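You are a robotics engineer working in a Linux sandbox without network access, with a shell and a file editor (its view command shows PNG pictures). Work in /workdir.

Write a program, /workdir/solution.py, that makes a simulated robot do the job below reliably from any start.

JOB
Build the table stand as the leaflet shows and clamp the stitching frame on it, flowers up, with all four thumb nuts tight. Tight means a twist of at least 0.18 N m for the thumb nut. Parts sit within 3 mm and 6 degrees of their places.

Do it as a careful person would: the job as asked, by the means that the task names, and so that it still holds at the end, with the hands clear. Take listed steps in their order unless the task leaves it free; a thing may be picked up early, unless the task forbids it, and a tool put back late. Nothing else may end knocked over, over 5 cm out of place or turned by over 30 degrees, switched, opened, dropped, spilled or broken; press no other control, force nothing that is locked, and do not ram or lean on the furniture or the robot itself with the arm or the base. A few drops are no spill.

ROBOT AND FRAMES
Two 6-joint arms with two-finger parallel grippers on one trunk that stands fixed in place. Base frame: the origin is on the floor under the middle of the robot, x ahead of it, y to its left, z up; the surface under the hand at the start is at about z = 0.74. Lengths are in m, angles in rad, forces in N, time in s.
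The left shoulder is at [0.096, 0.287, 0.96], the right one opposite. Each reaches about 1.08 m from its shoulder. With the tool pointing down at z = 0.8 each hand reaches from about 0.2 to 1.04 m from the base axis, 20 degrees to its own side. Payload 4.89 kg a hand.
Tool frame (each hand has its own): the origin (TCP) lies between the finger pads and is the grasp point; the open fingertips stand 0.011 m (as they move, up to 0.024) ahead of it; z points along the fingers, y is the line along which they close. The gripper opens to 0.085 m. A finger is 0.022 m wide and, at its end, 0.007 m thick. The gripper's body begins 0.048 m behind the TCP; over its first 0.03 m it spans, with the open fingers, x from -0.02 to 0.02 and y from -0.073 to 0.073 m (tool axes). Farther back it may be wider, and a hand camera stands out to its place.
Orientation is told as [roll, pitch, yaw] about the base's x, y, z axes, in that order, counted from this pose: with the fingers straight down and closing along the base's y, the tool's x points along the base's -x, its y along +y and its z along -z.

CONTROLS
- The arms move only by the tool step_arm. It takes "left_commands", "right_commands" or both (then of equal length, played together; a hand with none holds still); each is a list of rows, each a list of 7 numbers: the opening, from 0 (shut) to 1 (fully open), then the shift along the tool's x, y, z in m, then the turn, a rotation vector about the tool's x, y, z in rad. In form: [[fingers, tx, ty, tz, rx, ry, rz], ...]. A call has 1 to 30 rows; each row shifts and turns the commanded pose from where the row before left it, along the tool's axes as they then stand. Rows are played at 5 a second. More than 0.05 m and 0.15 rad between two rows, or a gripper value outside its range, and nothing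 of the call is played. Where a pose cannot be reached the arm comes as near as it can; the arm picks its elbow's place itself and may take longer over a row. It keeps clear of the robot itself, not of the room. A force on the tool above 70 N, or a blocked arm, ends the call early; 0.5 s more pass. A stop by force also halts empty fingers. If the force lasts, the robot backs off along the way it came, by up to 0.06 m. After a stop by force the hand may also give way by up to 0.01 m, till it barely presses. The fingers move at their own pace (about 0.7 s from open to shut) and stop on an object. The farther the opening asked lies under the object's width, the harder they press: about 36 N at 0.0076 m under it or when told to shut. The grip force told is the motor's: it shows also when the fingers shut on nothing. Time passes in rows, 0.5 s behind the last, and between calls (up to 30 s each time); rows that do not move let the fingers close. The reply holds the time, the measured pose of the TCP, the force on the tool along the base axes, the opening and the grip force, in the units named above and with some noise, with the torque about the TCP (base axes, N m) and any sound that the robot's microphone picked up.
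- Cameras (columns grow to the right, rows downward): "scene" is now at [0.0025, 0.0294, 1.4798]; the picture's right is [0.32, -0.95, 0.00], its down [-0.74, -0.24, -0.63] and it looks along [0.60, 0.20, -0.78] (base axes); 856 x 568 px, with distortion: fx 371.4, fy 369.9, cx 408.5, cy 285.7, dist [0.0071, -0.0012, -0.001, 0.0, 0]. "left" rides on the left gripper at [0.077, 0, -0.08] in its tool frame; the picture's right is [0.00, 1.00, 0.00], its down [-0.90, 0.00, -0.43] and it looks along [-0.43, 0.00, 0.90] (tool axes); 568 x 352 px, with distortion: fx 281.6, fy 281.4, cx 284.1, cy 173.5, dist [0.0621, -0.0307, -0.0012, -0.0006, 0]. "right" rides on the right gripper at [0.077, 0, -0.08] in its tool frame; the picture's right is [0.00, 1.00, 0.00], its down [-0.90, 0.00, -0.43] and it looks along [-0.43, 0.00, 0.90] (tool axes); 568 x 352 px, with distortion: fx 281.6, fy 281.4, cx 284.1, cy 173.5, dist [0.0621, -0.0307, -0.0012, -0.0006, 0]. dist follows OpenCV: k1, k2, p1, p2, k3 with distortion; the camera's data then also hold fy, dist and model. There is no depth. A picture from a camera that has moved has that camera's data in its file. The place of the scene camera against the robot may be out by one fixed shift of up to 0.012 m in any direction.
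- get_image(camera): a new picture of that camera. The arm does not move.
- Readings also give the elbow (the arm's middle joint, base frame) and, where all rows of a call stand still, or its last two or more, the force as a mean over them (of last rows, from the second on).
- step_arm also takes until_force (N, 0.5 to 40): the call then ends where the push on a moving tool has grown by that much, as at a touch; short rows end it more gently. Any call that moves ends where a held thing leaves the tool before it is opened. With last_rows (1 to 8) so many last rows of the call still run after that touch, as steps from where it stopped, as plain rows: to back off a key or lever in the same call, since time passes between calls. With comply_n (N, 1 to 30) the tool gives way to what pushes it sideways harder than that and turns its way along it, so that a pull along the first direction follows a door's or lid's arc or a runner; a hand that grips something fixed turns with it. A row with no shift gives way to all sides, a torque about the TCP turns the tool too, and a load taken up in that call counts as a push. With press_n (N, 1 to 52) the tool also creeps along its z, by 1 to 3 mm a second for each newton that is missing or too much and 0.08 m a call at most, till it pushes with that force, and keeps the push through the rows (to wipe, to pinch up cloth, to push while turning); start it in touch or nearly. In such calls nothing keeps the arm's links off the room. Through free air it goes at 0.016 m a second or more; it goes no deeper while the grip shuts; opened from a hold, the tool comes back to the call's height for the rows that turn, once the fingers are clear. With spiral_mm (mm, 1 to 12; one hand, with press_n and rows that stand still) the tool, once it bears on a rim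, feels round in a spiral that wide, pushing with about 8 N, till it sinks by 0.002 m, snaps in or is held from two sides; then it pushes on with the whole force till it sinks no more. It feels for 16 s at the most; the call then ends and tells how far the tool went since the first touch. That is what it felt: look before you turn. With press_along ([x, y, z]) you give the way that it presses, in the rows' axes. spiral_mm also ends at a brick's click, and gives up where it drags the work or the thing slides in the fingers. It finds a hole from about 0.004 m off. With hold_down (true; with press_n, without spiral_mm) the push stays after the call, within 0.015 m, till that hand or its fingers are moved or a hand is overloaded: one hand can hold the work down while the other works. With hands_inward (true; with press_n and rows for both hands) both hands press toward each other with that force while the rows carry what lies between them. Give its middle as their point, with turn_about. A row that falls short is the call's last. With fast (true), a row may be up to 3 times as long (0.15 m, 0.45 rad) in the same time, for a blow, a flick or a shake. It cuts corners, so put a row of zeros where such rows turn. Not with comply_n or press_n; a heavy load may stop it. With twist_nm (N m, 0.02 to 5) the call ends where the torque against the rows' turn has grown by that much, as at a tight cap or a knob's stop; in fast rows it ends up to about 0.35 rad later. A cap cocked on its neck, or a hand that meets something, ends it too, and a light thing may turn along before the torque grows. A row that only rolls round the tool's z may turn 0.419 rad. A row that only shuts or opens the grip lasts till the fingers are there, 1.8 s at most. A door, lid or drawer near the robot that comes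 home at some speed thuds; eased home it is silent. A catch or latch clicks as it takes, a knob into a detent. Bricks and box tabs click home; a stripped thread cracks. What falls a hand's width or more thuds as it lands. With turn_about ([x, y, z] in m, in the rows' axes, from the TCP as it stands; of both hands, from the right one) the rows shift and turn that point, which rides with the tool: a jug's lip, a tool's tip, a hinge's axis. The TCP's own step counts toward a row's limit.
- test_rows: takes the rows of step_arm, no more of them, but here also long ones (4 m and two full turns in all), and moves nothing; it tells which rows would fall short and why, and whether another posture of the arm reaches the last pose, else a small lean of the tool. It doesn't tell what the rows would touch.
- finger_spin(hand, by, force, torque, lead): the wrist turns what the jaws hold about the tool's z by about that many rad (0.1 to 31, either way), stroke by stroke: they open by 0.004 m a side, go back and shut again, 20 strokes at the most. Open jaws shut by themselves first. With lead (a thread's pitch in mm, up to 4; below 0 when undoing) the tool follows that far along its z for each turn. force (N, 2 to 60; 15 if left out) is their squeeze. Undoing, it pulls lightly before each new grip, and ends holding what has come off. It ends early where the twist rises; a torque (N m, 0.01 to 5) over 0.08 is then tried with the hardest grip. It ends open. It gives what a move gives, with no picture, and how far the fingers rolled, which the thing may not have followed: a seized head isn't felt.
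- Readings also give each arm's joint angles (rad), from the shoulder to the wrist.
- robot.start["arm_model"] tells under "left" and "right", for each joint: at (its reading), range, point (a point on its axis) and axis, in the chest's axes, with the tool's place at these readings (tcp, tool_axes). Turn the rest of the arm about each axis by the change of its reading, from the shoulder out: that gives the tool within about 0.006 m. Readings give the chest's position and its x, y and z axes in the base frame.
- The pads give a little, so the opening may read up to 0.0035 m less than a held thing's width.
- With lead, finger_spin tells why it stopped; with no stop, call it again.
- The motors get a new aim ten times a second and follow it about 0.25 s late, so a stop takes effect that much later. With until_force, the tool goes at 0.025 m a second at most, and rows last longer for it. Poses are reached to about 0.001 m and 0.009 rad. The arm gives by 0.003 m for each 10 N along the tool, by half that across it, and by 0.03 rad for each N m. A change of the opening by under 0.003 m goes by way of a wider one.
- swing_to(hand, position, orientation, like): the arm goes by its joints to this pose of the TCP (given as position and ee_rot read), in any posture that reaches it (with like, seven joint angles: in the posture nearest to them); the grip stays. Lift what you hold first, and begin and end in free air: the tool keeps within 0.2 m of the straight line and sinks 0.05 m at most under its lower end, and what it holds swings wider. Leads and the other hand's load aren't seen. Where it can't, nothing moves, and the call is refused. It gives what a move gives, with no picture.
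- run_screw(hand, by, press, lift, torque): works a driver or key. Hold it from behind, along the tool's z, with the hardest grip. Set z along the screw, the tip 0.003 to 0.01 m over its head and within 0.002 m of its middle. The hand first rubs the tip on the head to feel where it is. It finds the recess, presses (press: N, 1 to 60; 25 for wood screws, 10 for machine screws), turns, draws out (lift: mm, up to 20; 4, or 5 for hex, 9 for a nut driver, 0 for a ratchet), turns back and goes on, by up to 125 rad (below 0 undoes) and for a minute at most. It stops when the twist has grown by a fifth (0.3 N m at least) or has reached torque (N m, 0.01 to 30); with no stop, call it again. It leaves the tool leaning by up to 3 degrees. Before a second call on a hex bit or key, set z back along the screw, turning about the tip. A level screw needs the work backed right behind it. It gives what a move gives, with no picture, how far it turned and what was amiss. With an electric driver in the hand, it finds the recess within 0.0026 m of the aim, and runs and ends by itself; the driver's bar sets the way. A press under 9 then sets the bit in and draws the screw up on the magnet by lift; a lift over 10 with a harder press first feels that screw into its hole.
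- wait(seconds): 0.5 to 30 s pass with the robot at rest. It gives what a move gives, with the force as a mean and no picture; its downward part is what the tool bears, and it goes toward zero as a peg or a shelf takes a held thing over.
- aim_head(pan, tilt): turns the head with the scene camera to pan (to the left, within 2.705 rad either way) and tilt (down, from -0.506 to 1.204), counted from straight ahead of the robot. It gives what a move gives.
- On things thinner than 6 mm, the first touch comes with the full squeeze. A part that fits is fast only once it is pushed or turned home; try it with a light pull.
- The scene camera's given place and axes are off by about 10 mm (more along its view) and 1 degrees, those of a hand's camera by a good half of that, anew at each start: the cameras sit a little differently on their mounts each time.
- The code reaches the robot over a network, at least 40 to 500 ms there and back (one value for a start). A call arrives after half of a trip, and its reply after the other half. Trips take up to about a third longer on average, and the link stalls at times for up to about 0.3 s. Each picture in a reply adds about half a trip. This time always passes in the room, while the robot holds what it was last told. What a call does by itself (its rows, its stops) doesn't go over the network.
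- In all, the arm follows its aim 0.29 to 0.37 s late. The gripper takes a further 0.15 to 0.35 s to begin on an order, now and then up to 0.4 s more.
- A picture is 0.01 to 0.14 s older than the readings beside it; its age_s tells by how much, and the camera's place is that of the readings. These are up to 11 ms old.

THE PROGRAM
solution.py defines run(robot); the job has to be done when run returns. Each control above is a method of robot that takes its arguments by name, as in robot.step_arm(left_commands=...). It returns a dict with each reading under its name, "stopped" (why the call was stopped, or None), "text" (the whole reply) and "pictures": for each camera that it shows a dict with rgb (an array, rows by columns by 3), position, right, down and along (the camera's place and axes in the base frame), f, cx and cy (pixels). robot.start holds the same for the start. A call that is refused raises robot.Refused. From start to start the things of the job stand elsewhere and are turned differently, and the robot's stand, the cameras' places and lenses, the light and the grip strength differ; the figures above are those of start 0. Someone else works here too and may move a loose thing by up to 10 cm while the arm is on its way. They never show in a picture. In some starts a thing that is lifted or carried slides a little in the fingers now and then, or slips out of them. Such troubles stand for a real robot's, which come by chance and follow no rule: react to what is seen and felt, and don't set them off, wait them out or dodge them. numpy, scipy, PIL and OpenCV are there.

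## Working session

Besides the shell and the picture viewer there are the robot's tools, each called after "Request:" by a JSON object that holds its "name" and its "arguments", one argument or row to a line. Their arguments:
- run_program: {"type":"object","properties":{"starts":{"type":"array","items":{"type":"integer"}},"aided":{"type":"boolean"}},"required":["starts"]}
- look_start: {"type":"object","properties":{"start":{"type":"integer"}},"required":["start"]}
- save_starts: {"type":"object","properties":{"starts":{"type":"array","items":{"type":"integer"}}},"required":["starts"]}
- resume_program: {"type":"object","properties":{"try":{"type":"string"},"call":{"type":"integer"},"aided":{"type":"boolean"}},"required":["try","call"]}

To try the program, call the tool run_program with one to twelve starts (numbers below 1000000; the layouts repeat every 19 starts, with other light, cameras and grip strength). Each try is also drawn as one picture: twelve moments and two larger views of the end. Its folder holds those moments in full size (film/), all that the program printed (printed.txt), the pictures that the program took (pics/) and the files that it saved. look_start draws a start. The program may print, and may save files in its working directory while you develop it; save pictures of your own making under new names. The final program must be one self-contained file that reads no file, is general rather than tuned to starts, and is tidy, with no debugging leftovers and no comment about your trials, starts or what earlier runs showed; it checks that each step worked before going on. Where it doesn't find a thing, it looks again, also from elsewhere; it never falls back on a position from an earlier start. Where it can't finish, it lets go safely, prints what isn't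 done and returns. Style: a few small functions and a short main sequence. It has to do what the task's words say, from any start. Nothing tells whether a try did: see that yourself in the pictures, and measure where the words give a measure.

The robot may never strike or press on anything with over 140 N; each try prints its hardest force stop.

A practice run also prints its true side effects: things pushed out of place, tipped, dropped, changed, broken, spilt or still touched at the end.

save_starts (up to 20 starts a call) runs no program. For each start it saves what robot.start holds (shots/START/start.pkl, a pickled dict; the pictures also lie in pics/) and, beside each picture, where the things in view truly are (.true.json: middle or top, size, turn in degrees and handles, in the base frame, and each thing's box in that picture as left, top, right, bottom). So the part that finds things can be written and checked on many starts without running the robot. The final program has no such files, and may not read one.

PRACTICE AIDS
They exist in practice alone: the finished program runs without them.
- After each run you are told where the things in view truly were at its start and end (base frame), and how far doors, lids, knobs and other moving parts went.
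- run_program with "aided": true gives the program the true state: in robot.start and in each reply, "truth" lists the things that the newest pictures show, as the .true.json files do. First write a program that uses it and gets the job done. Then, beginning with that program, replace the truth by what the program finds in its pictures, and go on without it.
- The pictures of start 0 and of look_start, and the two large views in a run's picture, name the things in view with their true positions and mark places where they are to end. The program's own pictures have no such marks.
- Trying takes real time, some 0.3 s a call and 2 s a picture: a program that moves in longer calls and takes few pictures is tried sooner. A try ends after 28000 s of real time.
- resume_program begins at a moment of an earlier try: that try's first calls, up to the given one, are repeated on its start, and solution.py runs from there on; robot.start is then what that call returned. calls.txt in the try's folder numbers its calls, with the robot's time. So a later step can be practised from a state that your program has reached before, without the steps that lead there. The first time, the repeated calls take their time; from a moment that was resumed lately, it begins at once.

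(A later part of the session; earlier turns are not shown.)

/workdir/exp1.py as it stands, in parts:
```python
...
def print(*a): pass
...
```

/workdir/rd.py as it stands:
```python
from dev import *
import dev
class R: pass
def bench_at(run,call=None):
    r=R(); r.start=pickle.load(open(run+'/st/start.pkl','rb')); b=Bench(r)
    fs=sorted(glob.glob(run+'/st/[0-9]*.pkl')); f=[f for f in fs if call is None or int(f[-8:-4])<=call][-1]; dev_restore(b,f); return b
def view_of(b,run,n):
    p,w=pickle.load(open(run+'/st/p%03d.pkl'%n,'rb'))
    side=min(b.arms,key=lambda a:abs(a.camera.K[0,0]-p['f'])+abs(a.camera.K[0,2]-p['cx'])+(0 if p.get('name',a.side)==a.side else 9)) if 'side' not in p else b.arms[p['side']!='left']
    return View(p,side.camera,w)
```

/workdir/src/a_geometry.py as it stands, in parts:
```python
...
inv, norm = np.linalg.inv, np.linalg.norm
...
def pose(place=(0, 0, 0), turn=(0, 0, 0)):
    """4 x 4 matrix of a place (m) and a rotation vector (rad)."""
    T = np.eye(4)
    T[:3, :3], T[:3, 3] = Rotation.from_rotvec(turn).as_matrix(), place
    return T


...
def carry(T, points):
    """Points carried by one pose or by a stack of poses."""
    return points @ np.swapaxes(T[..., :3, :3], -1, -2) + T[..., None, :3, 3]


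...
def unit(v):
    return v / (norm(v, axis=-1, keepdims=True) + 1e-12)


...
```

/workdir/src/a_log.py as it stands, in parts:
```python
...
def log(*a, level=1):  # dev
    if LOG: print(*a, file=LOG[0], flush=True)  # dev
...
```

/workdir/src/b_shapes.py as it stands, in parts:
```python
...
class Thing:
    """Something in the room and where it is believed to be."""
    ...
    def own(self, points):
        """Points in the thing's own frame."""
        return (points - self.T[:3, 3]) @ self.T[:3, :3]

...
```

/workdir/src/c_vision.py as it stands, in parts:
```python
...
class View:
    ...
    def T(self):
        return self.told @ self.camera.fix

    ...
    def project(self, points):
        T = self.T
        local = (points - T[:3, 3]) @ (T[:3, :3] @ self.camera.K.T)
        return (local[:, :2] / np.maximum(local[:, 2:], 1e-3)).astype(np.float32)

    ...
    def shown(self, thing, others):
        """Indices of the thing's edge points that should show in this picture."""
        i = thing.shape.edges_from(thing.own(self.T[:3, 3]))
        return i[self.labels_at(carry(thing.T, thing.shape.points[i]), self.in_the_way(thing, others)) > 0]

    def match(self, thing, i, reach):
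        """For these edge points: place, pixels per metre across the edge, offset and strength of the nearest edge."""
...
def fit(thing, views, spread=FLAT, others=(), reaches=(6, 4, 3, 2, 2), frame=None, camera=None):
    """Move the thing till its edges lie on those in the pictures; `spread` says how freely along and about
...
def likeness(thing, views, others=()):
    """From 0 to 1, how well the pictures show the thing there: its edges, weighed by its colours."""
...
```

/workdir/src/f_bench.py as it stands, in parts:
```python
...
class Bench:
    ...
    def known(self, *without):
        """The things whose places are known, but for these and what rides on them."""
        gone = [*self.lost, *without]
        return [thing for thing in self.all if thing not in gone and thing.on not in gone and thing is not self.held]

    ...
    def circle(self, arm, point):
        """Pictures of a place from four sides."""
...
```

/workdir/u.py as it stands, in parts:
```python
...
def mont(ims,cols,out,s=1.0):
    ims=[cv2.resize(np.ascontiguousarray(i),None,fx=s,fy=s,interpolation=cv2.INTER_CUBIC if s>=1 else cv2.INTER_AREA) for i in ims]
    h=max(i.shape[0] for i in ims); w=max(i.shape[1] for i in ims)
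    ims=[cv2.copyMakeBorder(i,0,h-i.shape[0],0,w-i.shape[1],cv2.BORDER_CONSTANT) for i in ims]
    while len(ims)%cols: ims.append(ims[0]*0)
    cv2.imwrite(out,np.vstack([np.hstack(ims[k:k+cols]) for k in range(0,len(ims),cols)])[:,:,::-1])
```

```bash
cd /workdir; cat > lg.sh <<'E'
#!/bin/bash
# lg.sh run from to : filtered log
grep -v "   mount \|   miss \|   pic \|   travel \|^  review\|^  board" runs/$1/log.txt | awk 'f||/^====/{f=1;print}' | sed 's/np.float64//g; s/stopped in row/row/; s/the force on the tool changed by as much as was asked; the commanded/UF/' | cut -c1-${4:-190} | sed -n "${2:-1},${3:-400}p"
E
chmod +x lg.sh; echo 0; ./lg.sh 011_start0 1 45; echo 8;  ./lg.sh 011_start8 1 42; echo 5; ./lg.sh 011_start5 1 12
```

```text
0
==== call 42 cpu 37 real 116
dish [-40.0, -112.0, 16.0, 0.0, 0.0, 0.0] True 0.15 left [530.4, -79.7, 738.4, 0.0, 0.0, 157.8] [0.0, -0.0, 33.4, 180.0, 0.0, 0.0] 0.06 
  seen 0.74 [-0.6, -0.6, 0.1, 0.0, 0.0, 0.1]
  gripped 42.1 of 41.9 miss [ 1.36 -0.    0.79] [ 0.2 -0.8  0.4] 113.3
  in hand 0.56 [0.4, 0.2, 0.0, -0.0, 0.0, 0.0] free 0.58 [-0.5, 0.2, 0.5, -0.0, 0.3, 0.0]
  stand 0.8 73 [-0.37, -0.11, 0.0, 0.0, 0.0, 0.05]
    peck 0 [0.07, -0.17, 2.53, -0.11, -0.28, 0.13] F [-0.3 -0.7  0.6] M [-0.01 -0.05 -0.02] 123.2
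    lower [-0.13, -0.17, 0.33, 0.11, -0.11, 0.13] [ 1.1 -0.1  2.4] [-0.01  0.01 -0.01] 124.5
  placed 0.67 [-0.6, -0.0, 0.3, 0.0, -0.3, 0.1] 127.8
==== call 56 cpu 39 real 156
pincushion [55.0, -112.0, 9.0, 0.0, 0.0, 0.0] True 0.12 left [835.8, 148.2, 738.4, 0.0, 0.0, 3.0] [-0.0, -0.0, 41.1, 180.0, 0.0, -90.0] 0.058 
  seen 0.74 [-0.7, 1.1, 0.1, 0.0, 0.0, -0.0]
  gripped 40.1 of 40.0 miss [ 1.47  0.   -0.1 ] [ 0.5  0.5 -0.2] 138.3
  in hand 0.55 [-0.4, 0.1, -0.0, -0.0, -0.0, -0.0] free 0.73 [1.9, 0.1, -2.0, -0.0, -4.2, -0.0]
  stand 0.7 349 [-0.16, 0.77, 0.0, 0.0, 0.0, 0.03]
    peck 0 [0.69, -1.4, 8.44, -0.02, -0.1, 0.15] F [ 1.3 -2.3  0.1] M [-0.11 -0.03 -0.05] 148.1
   stopped row 5 (left hand): UF p [ 0.9 -0.3 -2.3] [521.3, 204.5, 790.4, -179.9, -4.0, 165.2] 0.0401
    lower [0.69, -1.0, 3.94, -0.16, -0.18, 0.16] [ 0.9 -0.3 -2.3] [-0.11 -0.08  0.01] 149.6
    lower [0.29, -1.0, 2.64, -0.62, -0.35, 0.08] [-1.5 -3.  10.4] [-0.22 -0.08  0.01] 151.2
  in hand 0.7 [0.2, 0.1, 0.0, -0.0, -0.0, -0.0] free 0.7 [-0.1, 0.1, -0.3, -0.0, 1.6, -0.0]
  stand 0.68 346 [-1.08, -0.72, 0.0, 0.0, 0.0, -0.24]
    peck 0 [0.37, -0.83, 13.17, -0.11, -0.04, -0.11] F [-4.6 -4.1 13.1] M [-0.02  0.07  0.02] 156.4
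    peck 1 [0.17, -0.73, 13.07, -0.11, -0.04, -0.11] F [-3.  -5.3 12.8] M [-0.07  0.04  0.01] 159.3
    peck 2 [0.47, -1.13, 8.17, 0.18, -0.06, -0.13] F [-1.4 -1.   1.1] M [0.01 0.01 0.03] 162.3
   stopped row 5 (left hand): UF p [-0.7  0.2  0.8] [519.7, 205.9, 789.3, 179.9, -2.6, 164.7] 0.0401
    lower [0.11, -0.43, 3.17, 0.13, -0.05, -0.12] [-0.7  0.2  0.8] [-0.08  0.   -0.04] 163.9
    lower [0.01, -0.33, 2.97, -0.0, -0.07, -0.12] [-3.5  1.2 10. ] [-0.1  -0.03  0.  ] 165.4
  in hand 0.72 [0.0, 0.0, 0.0, -0.0, -0.0, -0.0] free 0.72 [-0.4, 0.0, 0.3, -0.0, 0.9, -0.0]
  stand 0.69 348 [-0.6, -0.41, 0.0, 0.0, 0.0, -0.52]
    peck 0 [0.27, -1.14, 8.97, 0.01, -0.08, -0.11] F [-0.3 -2.1  2. ] M [-0.07  0.   -0.02] 170.6
   stopped row 6 (left hand): UF p [-1.9  0.8  0.4] [518.5, 207.5, 789.3, 179.9, -2.6, 164.2] 0.0401
    lower [-0.13, -1.14, 3.17, 0.13, -0.05, -0.06] [-1.9  0.8  0.4] [-0.04 -0.01  0.  ] 172.3
    lower [-0.03, -0.84, 2.97, -0.41, -0.08, -0.15] [-6.2 -0.8 13. ] [-0.16  0.03 -0.02] 173.8
SETBACK the pincushion does not go in 175.5
  search thumb nut 11 []
  in hand 0.71 [-0.0, 0.0, 0.0, -0.0, -0.0, -0.0] free 0.7 [-0.0, 0.0, 0.0, -0.0, -0.1, -0.0]
  stand 0.69 344 [-0.27, 0.33, 0.0, 0.0, 0.0, -0.16]
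    peck 0 [0.23, -0.66, 9.17, -0.19, 0.04, 0.12] F [ 2.  -2.7  0.6] M [-0.13  0.02 -0.04] 211.3
   stopped row 5 (left hand): UF p [0.2 0.5 0.9] [517.8, 209.1, 789.3, -179.8, -2.5, 164.0] 0.0401
    lower [0.13, -0.56, 3.17, -0.21, -0.01, 0.12] [0.2 0.5 0.9] [-0.01 -0.04 -0.03] 213.0
    lower [0.13, -0.76, 3.07, -0.02, -0.19, 0.11] [-3.2  0.9 10.6] [-0.06  0.    0.  ] 214.4
  in hand 0.7 [-0.0, 0.0, -0.0, -0.0, -0.0, -0.0] free 0.71 [-0.0, 0.0, 0.0, -0.0, -0.0, -0.0]
  stand 0.68 340 [-0.45, -0.22, 0.0, 0.0, 0.0, -0.06]
    peck 0 [0.21, -1.03, 8.85, 0.14, -0.07, 0.17] F [-0.9 -1.5 -0.9] M [-0.11 -0.01 -0.02] 219.7
   stopped row 6 (left hand): UF p [-0.5 -0.3  0.2] [517.4, 209.1, 789.1, 180.0, -2.5, 164.0] 0.0401
8
==== call 42 cpu 35 real 122
dish [-40.0, -112.0, 16.0, 0.0, 0.0, 0.0] True 0.25 left [810.1, 21.9, 739.1, 0.0, 0.0, -76.0] [0.0, -0.0, 33.4, 180.0, 0.0, 0.0] 0.06 
  seen 0.63 [-0.8, 0.2, 0.0, 0.0, 0.0, 0.4]
  gripped 42.3 of 41.9 miss [-0.53  0.    0.12] [-0.9 -0.3  0. ] 122.8
  in hand 0.5 [1.1, -0.2, 0.0, 0.0, -0.0, 0.1] free 0.53 [-2.0, -0.2, 0.9, 0.0, 1.5, 0.0]
  stand 0.82 91 [-0.18, -0.33, 0.0, 0.0, 0.0, -0.01]
    peck 0 [0.15, 0.2, 1.94, 0.11, -0.1, 0.12] F [-0.1  1.8  0.3] M [ 0.01  0.02 -0.01] 136.8
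    lower [0.15, 0.1, 0.14, -0.0, -0.1, 0.12] [-0.3  1.4  4.4] [-0.03  0.03  0.01] 138.2
  placed 0.72 [-0.7, -0.3, 0.3, -0.1, -0.2, -0.0] 142.1
==== call 57 cpu 37 real 165
pincushion [55.0, -112.0, 9.0, 0.0, 0.0, 0.0] True 0.22 right [808.7, -144.1, 739.1, 0.0, 0.0, -2.1] [0.0, -0.0, 41.1, 180.0, 0.0, -30.0] 0.058 
  seen 0.77 [-1.1, 0.3, 0.1, 0.0, 0.0, 0.0]
  gripped 40.2 of 40.0 miss [-0.57  0.   -0.73] [-0.3 -0.3  0.6] 160.7
  in hand 0.44 [-2.7, -0.1, -0.0, 0.0, -0.0, 0.0] free 0.66 [0.2, 0.1, -2.6, -0.0, -0.6, 0.0]
  stand 0.78 256 [0.38, 0.41, 0.0, 0.0, 0.0, -0.03]
    peck 0 [0.19, -0.14, 7.96, -0.2, -0.11, 0.15] F [-0.9 -0.1 -0.7] M [-0.09  0.01  0.  ] 172.7
   stopped row 6 (right hand): UF  [-0.9 -1.   0.4] [434.2, 65.3, 790.3, -179.7, -0.7, -137.1] 0.0402
    lower [0.19, -0.04, 2.96, -0.29, -0.18, 0.15] [-0.9 -1.   0.4] [-0.02 -0.01 -0.02] 174.5
    lower [0.09, 0.06, 2.86, -0.33, -0.39, 0.15] [-1.9  0.   9.7] [-0.1  -0.06  0.02] 176.1
  in hand 0.67 [-0.0, 0.0, -0.0, -0.0, 0.0, 0.0] free 0.7 [0.4, 0.0, -0.3, -0.0, -0.7, 0.0]
  stand 0.78 253 [-0.13, -0.16, 0.0, 0.0, 0.0, 0.01]
    peck 0 [0.25, -0.17, 8.46, 0.11, -0.26, 0.14] F [ 1.  -2.1  0.6] M [-0.05  0.    0.01] 182.1
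   stopped row 5 (right hand): UF  [0.4 0.  0.4] [434.5, 65.5, 790.4, 180.0, -1.0, -137.1] 0.0402
    lower [0.35, -0.17, 3.36, 0.23, -0.23, 0.13] [0.4 0.  0.4] [-0.01 -0.05  0.  ] 183.9
    lower [0.35, 0.13, 3.16, -0.09, -0.22, 0.03] [-3.2 -2.4 11.8] [-0.11 -0.06 -0.02] 185.5
  in hand 0.71 [0.0, 0.0, 0.0, -0.0, 0.0, 0.0] free 0.7 [0.1, 0.0, -0.1, -0.0, -0.4, -0.0]
  stand 0.79 249 [-0.01, -0.1, 0.0, 0.0, 0.0, -0.03]
    peck 0 [0.45, -0.24, 8.16, 0.0, 0.03, 0.16] F [-0.6  0.6  0.1] M [-0.01 -0.01 -0.02] 191.3
   stopped row 5 (right hand): UF  [-0.2  0.   0.2] [434.3, 65.5, 790.4, -179.9, -1.3, -137.2] 0.0402
    lower [0.25, -0.24, 3.36, -0.04, -0.09, 0.05] [-0.2  0.   0.2] [ 0.04  0.   -0.02] 193.2
    lower [0.25, -0.14, 3.26, -0.17, -0.37, 0.06] [-2.8 -2.4 10.9] [-0.1  -0.09 -0.01] 194.9
SETBACK the pincushion does not go in 196.7
  in hand 0.7 [0.2, -0.0, 0.0, -0.0, -0.0, -0.0] free 0.7 [0.3, 0.0, -0.3, -0.0, 0.6, -0.0]
  stand 0.78 246 [-0.48, 0.4, 0.0, 0.0, 0.0, -0.01]
    peck 0 [0.11, -0.24, 8.56, -0.24, 0.04, -0.42] F [0.9 0.3 0.6] M [0.01 0.03 0.  ] 227.8
   stopped row 5 (right hand): UF  [0.  0.  0.8] [434.6, 66.4, 790.2, -179.8, -1.5, -137.7] 0.0397
    lower [0.31, 0.26, 3.16, -0.24, 0.04, -0.42] [0.  0.  0.8] [ 0.01 -0.02 -0.02] 229.6
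    lower [0.21, 0.26, 2.96, -0.25, -0.28, 0.11] [-3.3 -1.8 11.2] [-0.07 -0.07 -0.01] 231.3
  in hand 0.66 [-0.0, -0.0, -0.0, -0.0, -0.0, -0.0] free 0.65 [0.0, 0.0, -0.3, -0.0, 0.7, -0.0]
  stand 0.78 251 [0.15, -0.18, 0.0, 0.0, 0.0, 0.01]
    peck 0 [0.05, 0.06, 8.34, -0.13, 0.02, 0.09] F [ 0.2 -0.5  0.3] M [0.02 0.   0.  ] 237.3
   stopped row 5 (right hand): UF  [ 1.3  0.3 -0.1] [434.4, 66.2, 790.2, -179.8, -0.8, -137.2] 0.0397
5
==== call 42 cpu 38 real 116
SETBACK no dish can be taken 68.4
SETBACK no dish can be taken 121.8
SETBACK no dish can be taken 150.7
SETBACK no dish can be taken 178.6
SETBACK no dish can be taken 207.3
SETBACK no dish can be taken 235.7
SETBACK no dish can be taken 265.0
==== call 126 cpu 76 real 322
```

```bash
cd /workdir && ./lg.sh 011_start13 9 75
```

```text
  placed 0.8 [-1.5, 0.4, 0.9, -0.0, -0.3, 0.0] 155.8
==== call 56 cpu 38 real 167
pincushion [55.0, -112.0, 9.0, 0.0, 0.0, 0.0] True 1.3 right [977.4, -66.2, 738.8, 0.0, 0.0, -1.4] [-10.1, 0.0, 41.9, 166.9, -21.5, 32.5] 0.058 
  seen 0.83 [-1.2, 0.8, 0.1, 0.0, 0.0, 0.0]
  gripped 39.7 of 40.0 miss [ 1.07  0.   -2.04] [0.6 0.5 0.8] 178.0
  in hand 0.71 [0.2, 0.1, -0.0, -0.0, -0.0, -0.0] free 0.76 [1.3, 0.2, -2.6, -0.0, -0.0, 0.0]
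  stand 0.73 275 [-0.62, -0.75, 0.0, 0.0, 0.0, -0.11]
    peck 0 [0.03, -1.06, 7.42, -0.06, 0.12, 0.09] F [ 1.7 -2.3  1.9] M [-0.1  -0.02  0.06] 194.4
    lower [0.13, -1.06, 0.62, 0.09, 0.25, -0.07] [-0.4 -0.7  6.6] [-0.08  0.13 -0.06] 196.7
  placed 0.85 [-0.3, 0.6, 0.3, 0.0, -0.0, -0.0] 201.4
==== call 71 cpu 41 real 202
leg [115.0, 97.0, 7.0, 0.0, 0.0, 0.0] True 0.11 left [754.8, 4.5, 743.8, 0.0, 0.0, -88.8] [0.0, -0.0, 107.1, 180.0, 0.0, 0.0] 0.042 
  seen 0.79 [-2.7, 1.0, -0.1, 0.2, 1.3, 0.6]
  gripped 24.0 of 24.0 miss [-1.48 -0.   -0.37] [-0.4 -0.4 -0.1] 222.8
  in hand 0.67 [0.3, 0.3, 0.0, -0.1, 0.0, 0.0] free 0.73 [-2.4, 0.2, 1.4, -0.1, 3.9, 0.0]
  stand 0.82 123 [0.41, 0.08, 0.0, 0.0, 0.0, 0.09]
    peck 0 [0.39, -0.45, 14.05, -0.04, 0.0, -0.06] F [-1.3  0.1  8.7] M [-0.01  0.16  0.02] 234.6
    peck 1 [0.39, 0.65, 14.15, -0.04, 0.0, -0.06] F [-1.3 -0.2  7.5] M [-0.03  0.14  0.03] 238.3
   stopped row 4 (left hand): UF p [ 0.6 -0.3  0.2] [785.2, 99.8, 867.0, -179.9, 0.0, 179.0] 0.024
    lower [1.16, 0.21, 13.65, -0.04, 0.0, -0.06] [ 0.6 -0.3  0.2] [-0.01 -0.05 -0.02] 240.2
   stopped row 7 (left hand): UF p [0.2 0.5 0.5] [786.5, 99.6, 866.3, -179.9, 0.5, 179.0] 0.024
    lower [2.46, 0.01, 12.95, 0.0, -0.52, -0.12] [0.2 0.5 0.5] [-0.03  0.02 -0.02] 242.4
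  in hand 0.59 [2.4, 0.0, 0.0, -0.0, 0.0, 0.0] free 0.77 [-2.6, 0.0, -0.5, -0.0, 4.9, 0.0]
  stand 0.84 103 [0.09, 0.06, 0.0, 0.0, 0.0, -0.01]
    peck 0 [0.69, -0.36, 12.23, 0.0, -0.18, -0.03] F [ 1.9 -1.3  4.3] M [ 0.   -0.11  0.03] 249.4
    lower [0.69, -0.26, -0.57, 0.11, -0.41, -0.07] [ 3.7 -0.1  1.3] [ 0.03 -0.29  0.  ] 251.8
  placed 0.8 [-1.0, 0.3, -0.3, 0.1, 0.4, 0.3] 255.7
==== call 93 cpu 44 real 262
leg [-115.0, 97.0, 7.0, 0.0, 0.0, 0.0] True 0.47 left [756.2, -62.0, 743.8, 0.0, 0.0, -88.8] [0.0, -0.0, 107.1, 180.0, 0.0, 0.0] 0.042 
  seen 0.79 [-0.8, 1.3, -0.1, 0.2, 0.8, -0.2]
  gripped 23.9 of 24.0 miss [ 0.53 -0.    0.17] [-0.2  0.6  0.5] 269.7
  in hand 0.73 [0.7, 0.3, 0.0, -0.1, 0.0, 0.0] free 0.73 [-3.0, 0.2, 2.7, -0.1, 3.3, 0.0]
  stand 0.83 110 [0.26, 0.37, 0.0, 0.0, 0.0, 0.04]
    peck 0 [0.08, -0.25, 11.29, -0.07, -0.29, -0.2] F [ 3.  -1.7  0.8] M [ 0.   -0.08  0.01] 282.4
    lower [-0.02, 0.55, -0.01, -0.18, -0.28, -0.2] [ 1.4 -0.5  3. ] [-0.07 -0.08  0.04] 284.7
  placed 0.8 [-0.6, -0.3, -0.3, 0.0, 0.3, 0.1] 288.8
==== call 106 cpu 46 real 294
leg [115.0, -97.0, 7.0, 0.0, 0.0, 0.0] True 0.1 right [757.6, -128.5, 743.8, 0.0, 0.0, -88.8] [-0.0, 0.0, 107.1, 180.0, 0.0, 180.0] 0.042 
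  seen 0.76 [1.2, 0.4, -0.1, -0.1, -0.2, -1.4]
  gripped 23.9 of 24.0 miss [1.61 0.   1.66] [ 0.  -0.6  0.6] 305.8
  in hand 0.53 [0.4, 0.2, 0.0, 0.2, 0.0, -0.0] free 0.56 [-0.1, 0.2, 0.9, 0.2, -0.0, -0.1]
  stand 0.71 437 [-0.58, -0.34, 0.0, 0.0, 0.0, -0.11]
    peck 0 [0.64, 0.45, 9.79, -0.15, -0.11, 0.02] F [1.3 1.2 0.6] M [-0.05 -0.02  0.02] 318.0
    lower [1.24, 0.35, -0.11, -0.15, 0.0, 0.14] [-1.5 -1.2  2.8] [-0.06  0.06  0.01] 320.4
  placed 0.77 [1.0, -0.4, -0.4, -0.1, -0.3, 0.4] 324.4
==== call 120 cpu 48 real 330
leg [-115.0, -97.0, 7.0, 0.0, 0.0, 0.0] True 0.87 right [759.0, -194.9, 743.8, 0.0, 0.0, -88.8] [-39.3, 0.0, 98.4, 180.0, 25.0, 180.0] 0.042 
  seen 0.44 [1.4, 1.5, -0.0, 0.3, -0.9, 0.3]
SETBACK the leg is not where it was 331.2
  search leg 11 []
  search leg 11 [(0.48, [525.0, 404.0, 773.0, 90.0, 0.0, 179.0])]
leg [-115.0, -97.0, 7.0, 0.0, 0.0, 0.0] True 1.29 left [524.7, 403.8, 772.7, 90.0, 0.0, 179.2] [84.3, 0.0, 56.4, -115.0, 0.0, 90.0] 0.042 
  seen 0.24 [-6.9, 4.8, 0.5, 4.6, 4.8, 10.1]
SETBACK the leg is not where it was 445.4
  search leg 11 []
  search leg 11 []
SETBACK no leg can be taken 532.2
  search leg 11 []
  search leg 11 [(0.48, [524.0, 479.0, 773.0, 90.0, 0.0, 179.0])]
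leg [-115.0, -97.0, 7.0, 0.0, 0.0, 0.0] True 1.29 left [524.4, 478.8, 772.7, 90.0, 0.0, 179.0] [84.3, 0.0, 56.4, -115.0, 0.0, 90.0] 0.042 
  seen 0.29 [-9.5, 1.9, 0.4, 1.6, 3.8, 2.1]
SETBACK the leg is not where it was 661.8
  search leg 11 []
  search leg 11 []
SETBACK no leg can be taken 748.3
  search leg 11 []
  search leg 11 []
```

```bash
cd /workdir && export OMP_NUM_THREADS=1 OPENBLAS_NUM_THREADS=1; for s in 0 8 13; do grep -A1 "  pic " runs/011_start$s/log.txt | grep -v "^--" | paste - - | grep "seen\|hand\|placed" | head -$((s==13?22:6)) | awk '{printf "%s:%s ",$2,$5} END{print ""}'; done
cat > t8.py <<'E'
from rd import *
def zoom(v,t,size=440,pad=10):
    uv=v.project(t.skin); c=(uv.min(0)+uv.max(0))/2; r=np.ptp(uv,axis=0).max()/2+pad; k=size/2/r
    im=cv2.warpAffine(np.clip(v.image,0,255).astype('uint8'),np.array([[k,0,size/2-c[0]*k],[0,k,size/2-c[1]*k]]),(size,size),flags=cv2.INTER_CUBIC)
    for p in (v.project(carry(t.T,t.shape.points[v.shown(t,[])]))-c)*k+size/2: cv2.circle(im,(int(round(p[0])),int(round(p[1]))),1,(0,255,255),-1)
    return im
if __name__=='__main__':
  ims=[]
  for s,n,kind,call,hold in ((0,24,'pincushion',56,None),(0,25,'pincushion',56,(0,0,41.1,180,0,-90)),(8,25,'pincushion',57,(0,0,41.1,180,0,-30)),(0,21,'dish',42,None),(0,22,'dish',42,(0,0,33.4,180,0,0)),(13,27,'leg',71,None),(13,28,'leg',71,(0,0,107.1,180,0,0)),(13,32,'leg',71,(0,0,107.1,180,0,0)),(13,37,'leg',120,None)):
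    run='runs/011_start%d'%s; b=bench_at(run,call); v=view_of(b,run,n)
    if hold: t=Thing(kind,v.tool@pose(np.array(hold[:3])/1e3,Rotation.from_euler('xyz',hold[3:],degrees=True).as_rotvec()))
    else: t=min((t for t in b.known() if t.kind==kind),key=lambda t:norm(t.middle-v.tool[:3,3]))
    fit(t,[v],(.003,.003,0,0,0,.02),(),(8,6,4,3,2,2)); print(kind,likeness(t,[v])); ims.append(zoom(v,t))
  mont(ims,3,'v/s.png',1)
E
python t8.py
```

```text
21:seen 22:in 23:placed 24:seen 25:in 26:in 
21:seen 22:in 23:placed 24:seen 25:in 26:in 
21:seen 22:in 23:placed 24:seen 25:in 26:placed 27:seen 28:in 29:in 30:placed 31:seen 32:in 33:placed 34:seen 35:in 36:placed 37:seen 54:seen 87:seen 124:seen 
pincushion 0.7331280637670448
pincushion 0.5684292069187872
pincushion 0.5339293197349266
dish 0.7352405548095704
dish 0.5744194984436036
leg 0.7776427774429321
leg 0.6739292106628418
leg 0.7474805774688721
leg 0.47212452411651606
```

View /workdir/v/s.png

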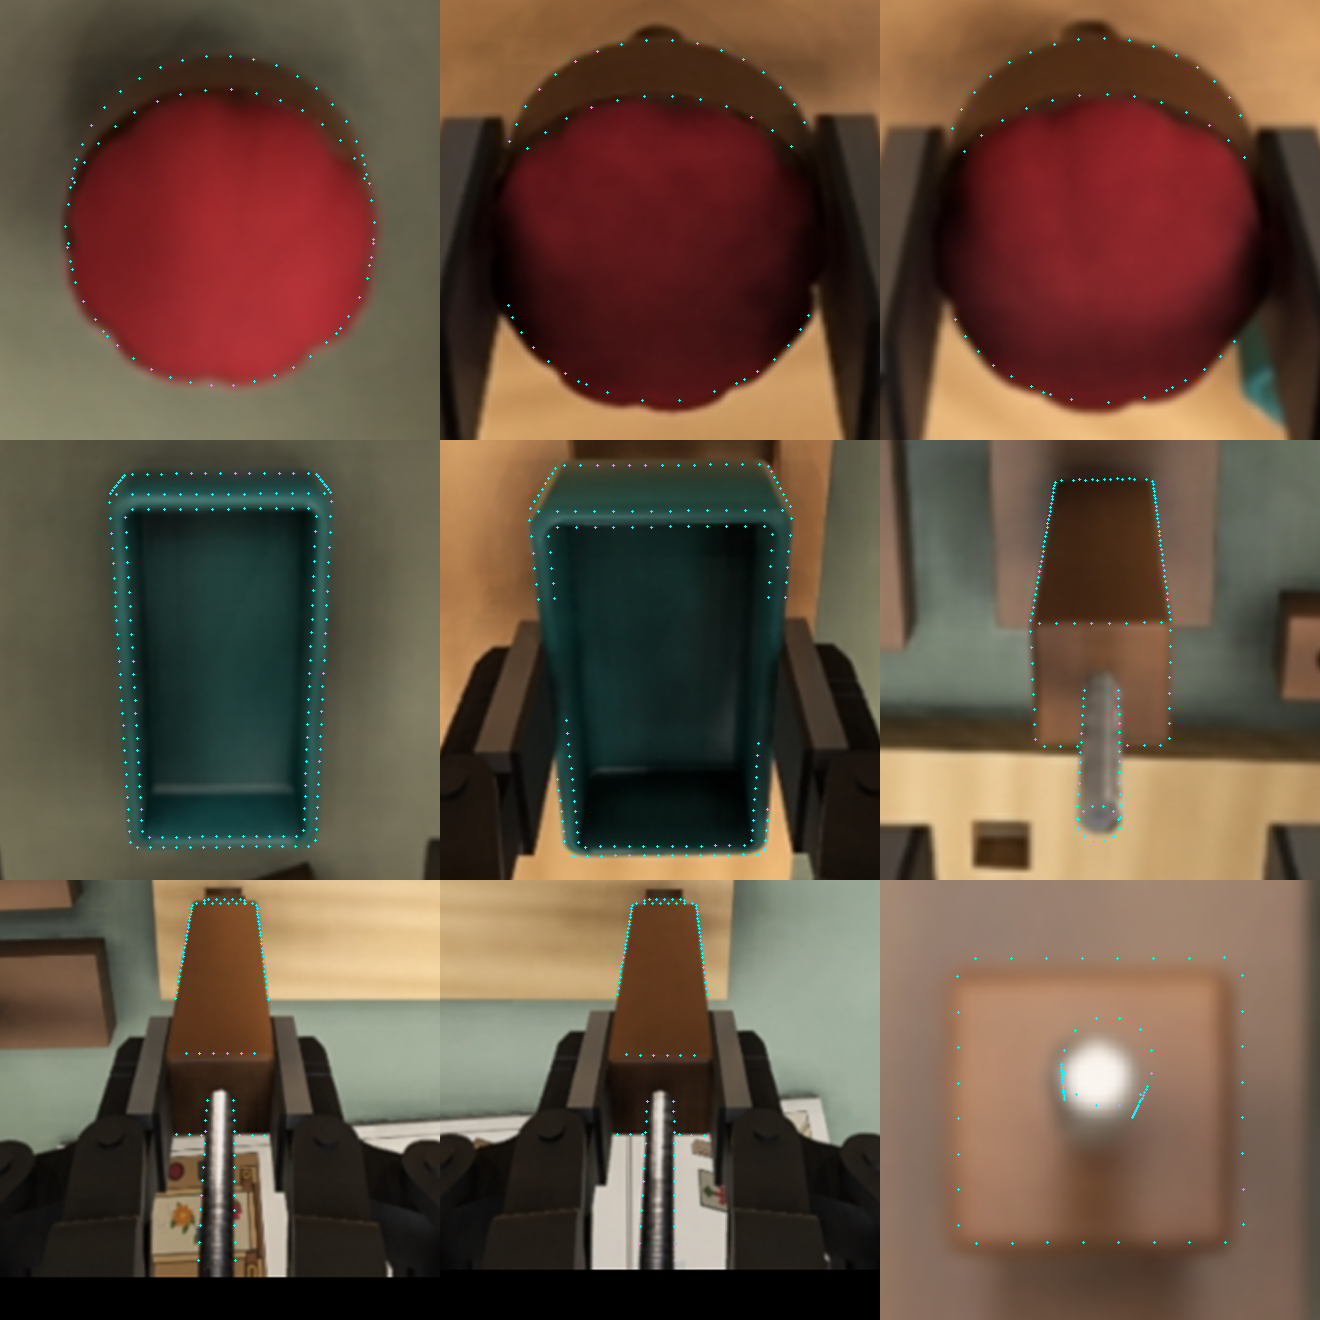

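```bash
cd /workdir && export OMP_NUM_THREADS=1 OPENBLAS_NUM_THREADS=1; cat > t9.py <<'E'
from t8 import *
import collections
def offs(v,t,acc,others=()):
    i=v.shown(t,list(others)); P,A,o,s=v.match(t,i,4); sh=t.shape
    out=unit(sh.faces[i].sum(1))@t.T[:3,:3].T; eye=t.own(v.T[:3,3])
    facing=(np.einsum('nk,nfk->nf',eye-sh.points[i],sh.faces[i])>0).sum(1)
    mmo=o/norm(A,axis=1)*1e3*np.sign((A*out).sum(1)+1e-9)
    for p,tg,f,m,w,n in zip(sh.points[i],sh.tangents[i],facing,mmo,s,out):
        if w<.3: continue
        near=(v.T[:3,3]-carry(t.T,p[None])[0])@(n*(1,1,0))
        key=('V' if abs(tg[2])>.5 else 'z%.0f'%(p[2]*1e3), 'r%.0f'%(np.round(abs(p[:2]).max()*1e3/4)*4) if t.kind!='pincushion' else '', 'sil' if f==1 else 'int', 'near' if near>.02 else 'far' if near<-.02 else 'side')
        acc[key].append(m)
def show(acc): print('; '.join('%s %.2f(%d)'%(' '.join(k),np.median(a),len(a)) for k,a in sorted(acc.items()) if len(a)>5))
if __name__=='__main__':
  for kind,cases in (('pincushion',((0,24,56,None),(8,24,57,None),(13,24,56,None))),('pincushion',((0,25,56,(0,0,41.2,180,0,-90)),(8,25,57,(0,0,41.8,180,0,-30)))),('dish',((0,21,42,None),(8,21,42,None),(13,21,42,None))),('dish',((0,22,42,(0,0,32.6,180,0,0)),(8,22,42,(0,0,33.3,180,0,0)))),('leg',((13,27,71,None),(13,31,93,None),(13,34,106,None))),('leg',((13,32,71,(0,0,107.,180,0,0)),(13,35,71,(0,0,105.5,180,0,0))))):
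    acc=collections.defaultdict(list)
    for s,n,call,hold in cases:
        run='runs/011_start%d'%s; b=bench_at(run,call); v=view_of(b,run,n)
        if hold: t=Thing(kind,v.tool@pose(np.array(hold[:3])/1e3,Rotation.from_euler('xyz',hold[3:],degrees=True).as_rotvec()))
        else: t=min((t for t in b.known() if t.kind==kind),key=lambda t:norm(t.middle-v.tool[:3,3]))
        fit(t,[v],(.003,.003,0,0,0,.02),(),(8,6,4,3,2,2)); offs(v,t,acc)
    print(kind,'in hand' if hold else 'lying'); show(acc)
E
python t9.py; for s in 0 8 13 5; do grep calibrated runs/011_start$s/log.txt; done; grep -h -o '"name": "\(pincushion\|needle dish\|stand leg\|stand board\|thumb nut\|toe clamp\|side bar\|stitching frame\|chart post\|stitch chart card\)"[^}]*' shots/0/pics/*.true.json | sort -u -k2,3 | cut -c1-200
```

```text
pincushion lying
V  sil far 0.30(8); V  sil side 0.04(22); z15  sil near 0.05(22); z15  sil side -0.32(8); z28  int near 0.18(26); z28  int side 0.35(8); z28  sil far 0.13(12); z28  sil side 0.12(40); z32  sil far 0.32(32); z32  sil side 0.43(20); z36  sil far 0.32(26)
pincushion in hand
V  sil far 0.64(10); z15  sil near 0.43(23); z15  sil side 0.19(8); z28  int near -0.06(25); z36  sil far 0.32(18); z40  sil far 0.75(7)
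dish lying
V r40 sil side -0.66(26); z0 r40 sil near 0.65(19); z24 r16 int side 0.43(78); z24 r20 int side 0.51(12); z24 r20 sil side -0.05(90); z24 r24 int side 0.37(12); z24 r24 sil side 0.06(12); z24 r28 int side 0.29(24); z24 r28 sil side 0.00(24); z24 r32 int side 0.32(12); z24 r32 sil side 0.06(12); z24 r36 int side -0.01(82); z24 r36 sil side 0.11(11); z24 r40 int near -0.21(24); z24 r40 sil far -0.42(39); z24 r40 sil side -0.54(15)
dish in hand
V r40 sil side -0.55(27); z0 r40 sil near 0.22(25); z24 r16 int side 0.01(12); z24 r20 int side 0.27(6); z24 r20 sil side -0.08(6); z24 r24 int side 0.37(8); z24 r24 sil side -0.03(7); z24 r28 int side 0.24(16); z24 r28 sil side -0.06(16); z24 r32 int side 0.39(8); z24 r32 sil side -0.11(8); z24 r36 int side 0.26(52); z24 r36 sil side -0.07(8); z24 r40 int near -0.93(20); z24 r40 sil far -0.09(24)
leg lying
V r12 sil near -0.30(179); V r4 sil side 0.04(82); z0 r8 sil near -0.14(10); z105 r12 int near -0.05(24); z105 r12 sil far -0.27(15); z105 r12 sil side 0.03(46); z148 r4 sil far -1.01(10); z15 r12 sil near 0.09(20)
leg in hand
V r12 sil near -0.22(82); V r4 sil side -0.16(44); z0 r8 sil near -0.00(8); z105 r12 int near 0.11(9); z105 r12 sil far -0.12(11); z15 r12 sil near 0.80(11)
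  calibrated left [631.7, 260.2, 738.4, 0.0, 0.0, -90.0] 0.94 [1.9, -1.7, -9.6, -0.8, 0.2, 0.4]
  calibrated right [631.6, 259.6, 738.9, 0.0, 0.0, -90.0] 0.88 [3.8, 2.5, -11.5, 0.4, -0.3, -0.1]
  calibrated left [547.4, 115.7, 739.1, 0.0, 0.0, -92.2] 0.93 [0.3, -0.1, -4.0, -0.2, 0.1, 0.2]
  calibrated right [547.1, 115.0, 739.5, 0.0, 0.0, -92.2] 0.91 [-3.0, -2.6, -8.1, 0.8, -0.4, 0.1]
  calibrated left [687.8, 215.9, 738.8, 0.0, 0.0, -90.9] 0.94 [2.6, -2.3, -13.1, -0.1, -0.1, 0.0]
  calibrated right [687.2, 216.0, 739.3, 0.0, 0.0, -91.0] 0.87 [1.4, 5.9, -9.2, -0.2, -0.4, 0.3]
  calibrated left [589.9, 225.0, 739.4, 0.0, 0.0, -89.7] 0.92 [3.5, 8.0, 4.5, -0.3, -0.2, 0.5]
  calibrated right [589.7, 225.6, 739.6, 0.0, 0.0, -89.7] 0.95 [-0.1, -0.2, 5.5, 0.0, 0.4, -0.0]
"name": "chart post", "centre": [0.781, 0.015, 0.823], "size": [0.102, 0.016, 0.157], "yaw": -90.0, "tilt": 0, "foot_top_z": [0.745, 0.902]
"name": "needle dish", "centre": [0.53, -0.08, 0.752], "size": [0.08, 0.042, 0.024], "yaw": 158.0, "tilt": 0, "foot_top_z": [0.74, 0.764]
"name": "pincushion", "centre": [0.834, 0.148, 0.762], "size": [0.04, 0.04, 0.044], "yaw": 87.0, "tilt": 0, "foot_top_z": [0.74, 0.784], "box": [65, 255, 103, 287]
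"name": "side bar", "centre": [0.717, 0.621, 0.75], "size": [0.039, 0.228, 0.02], "yaw": 44.0, "tilt": 0, "foot_top_z": [0.74, 0.76], "box": [347, 119, 522, 249]
"name": "stand board", "centre": [0.631, 0.26, 0.751], "size": [0.29, 0.29, 0.022], "yaw": -90.0, "tilt": 0, "foot_top_z": [0.74, 0.762], "box": [-13, -9, 264, 236]
"name": "stand leg", "centre": [0.7, 0.043, 0.819], "size": [0.024, 0.024, 0.148], "yaw": -93.0, "tilt": 0, "foot_top_z": [0.745, 0.893]
"name": "stitch chart card", "centre": [0.779, -0.12, 0.78], "size": [0.09, 0.002, 0.065], "yaw": -90.0, "tilt": 4, "foot_top_z": [0.748, 0.813]
"name": "stitching frame", "centre": [0.518, 0.57, 0.747], "size": [0.26, 0.15, 0.014], "yaw": -87.0, "tilt": 0, "foot_top_z": [0.74, 0.754], "box": [287, -10, 561, 104]
"name": "toe clamp", "centre": [0.435, 0.227, 0.75], "size": [0.024, 0.046, 0.02], "yaw": 1.0, "tilt": 0, "foot_top_z": [0.74, 0.76]
```

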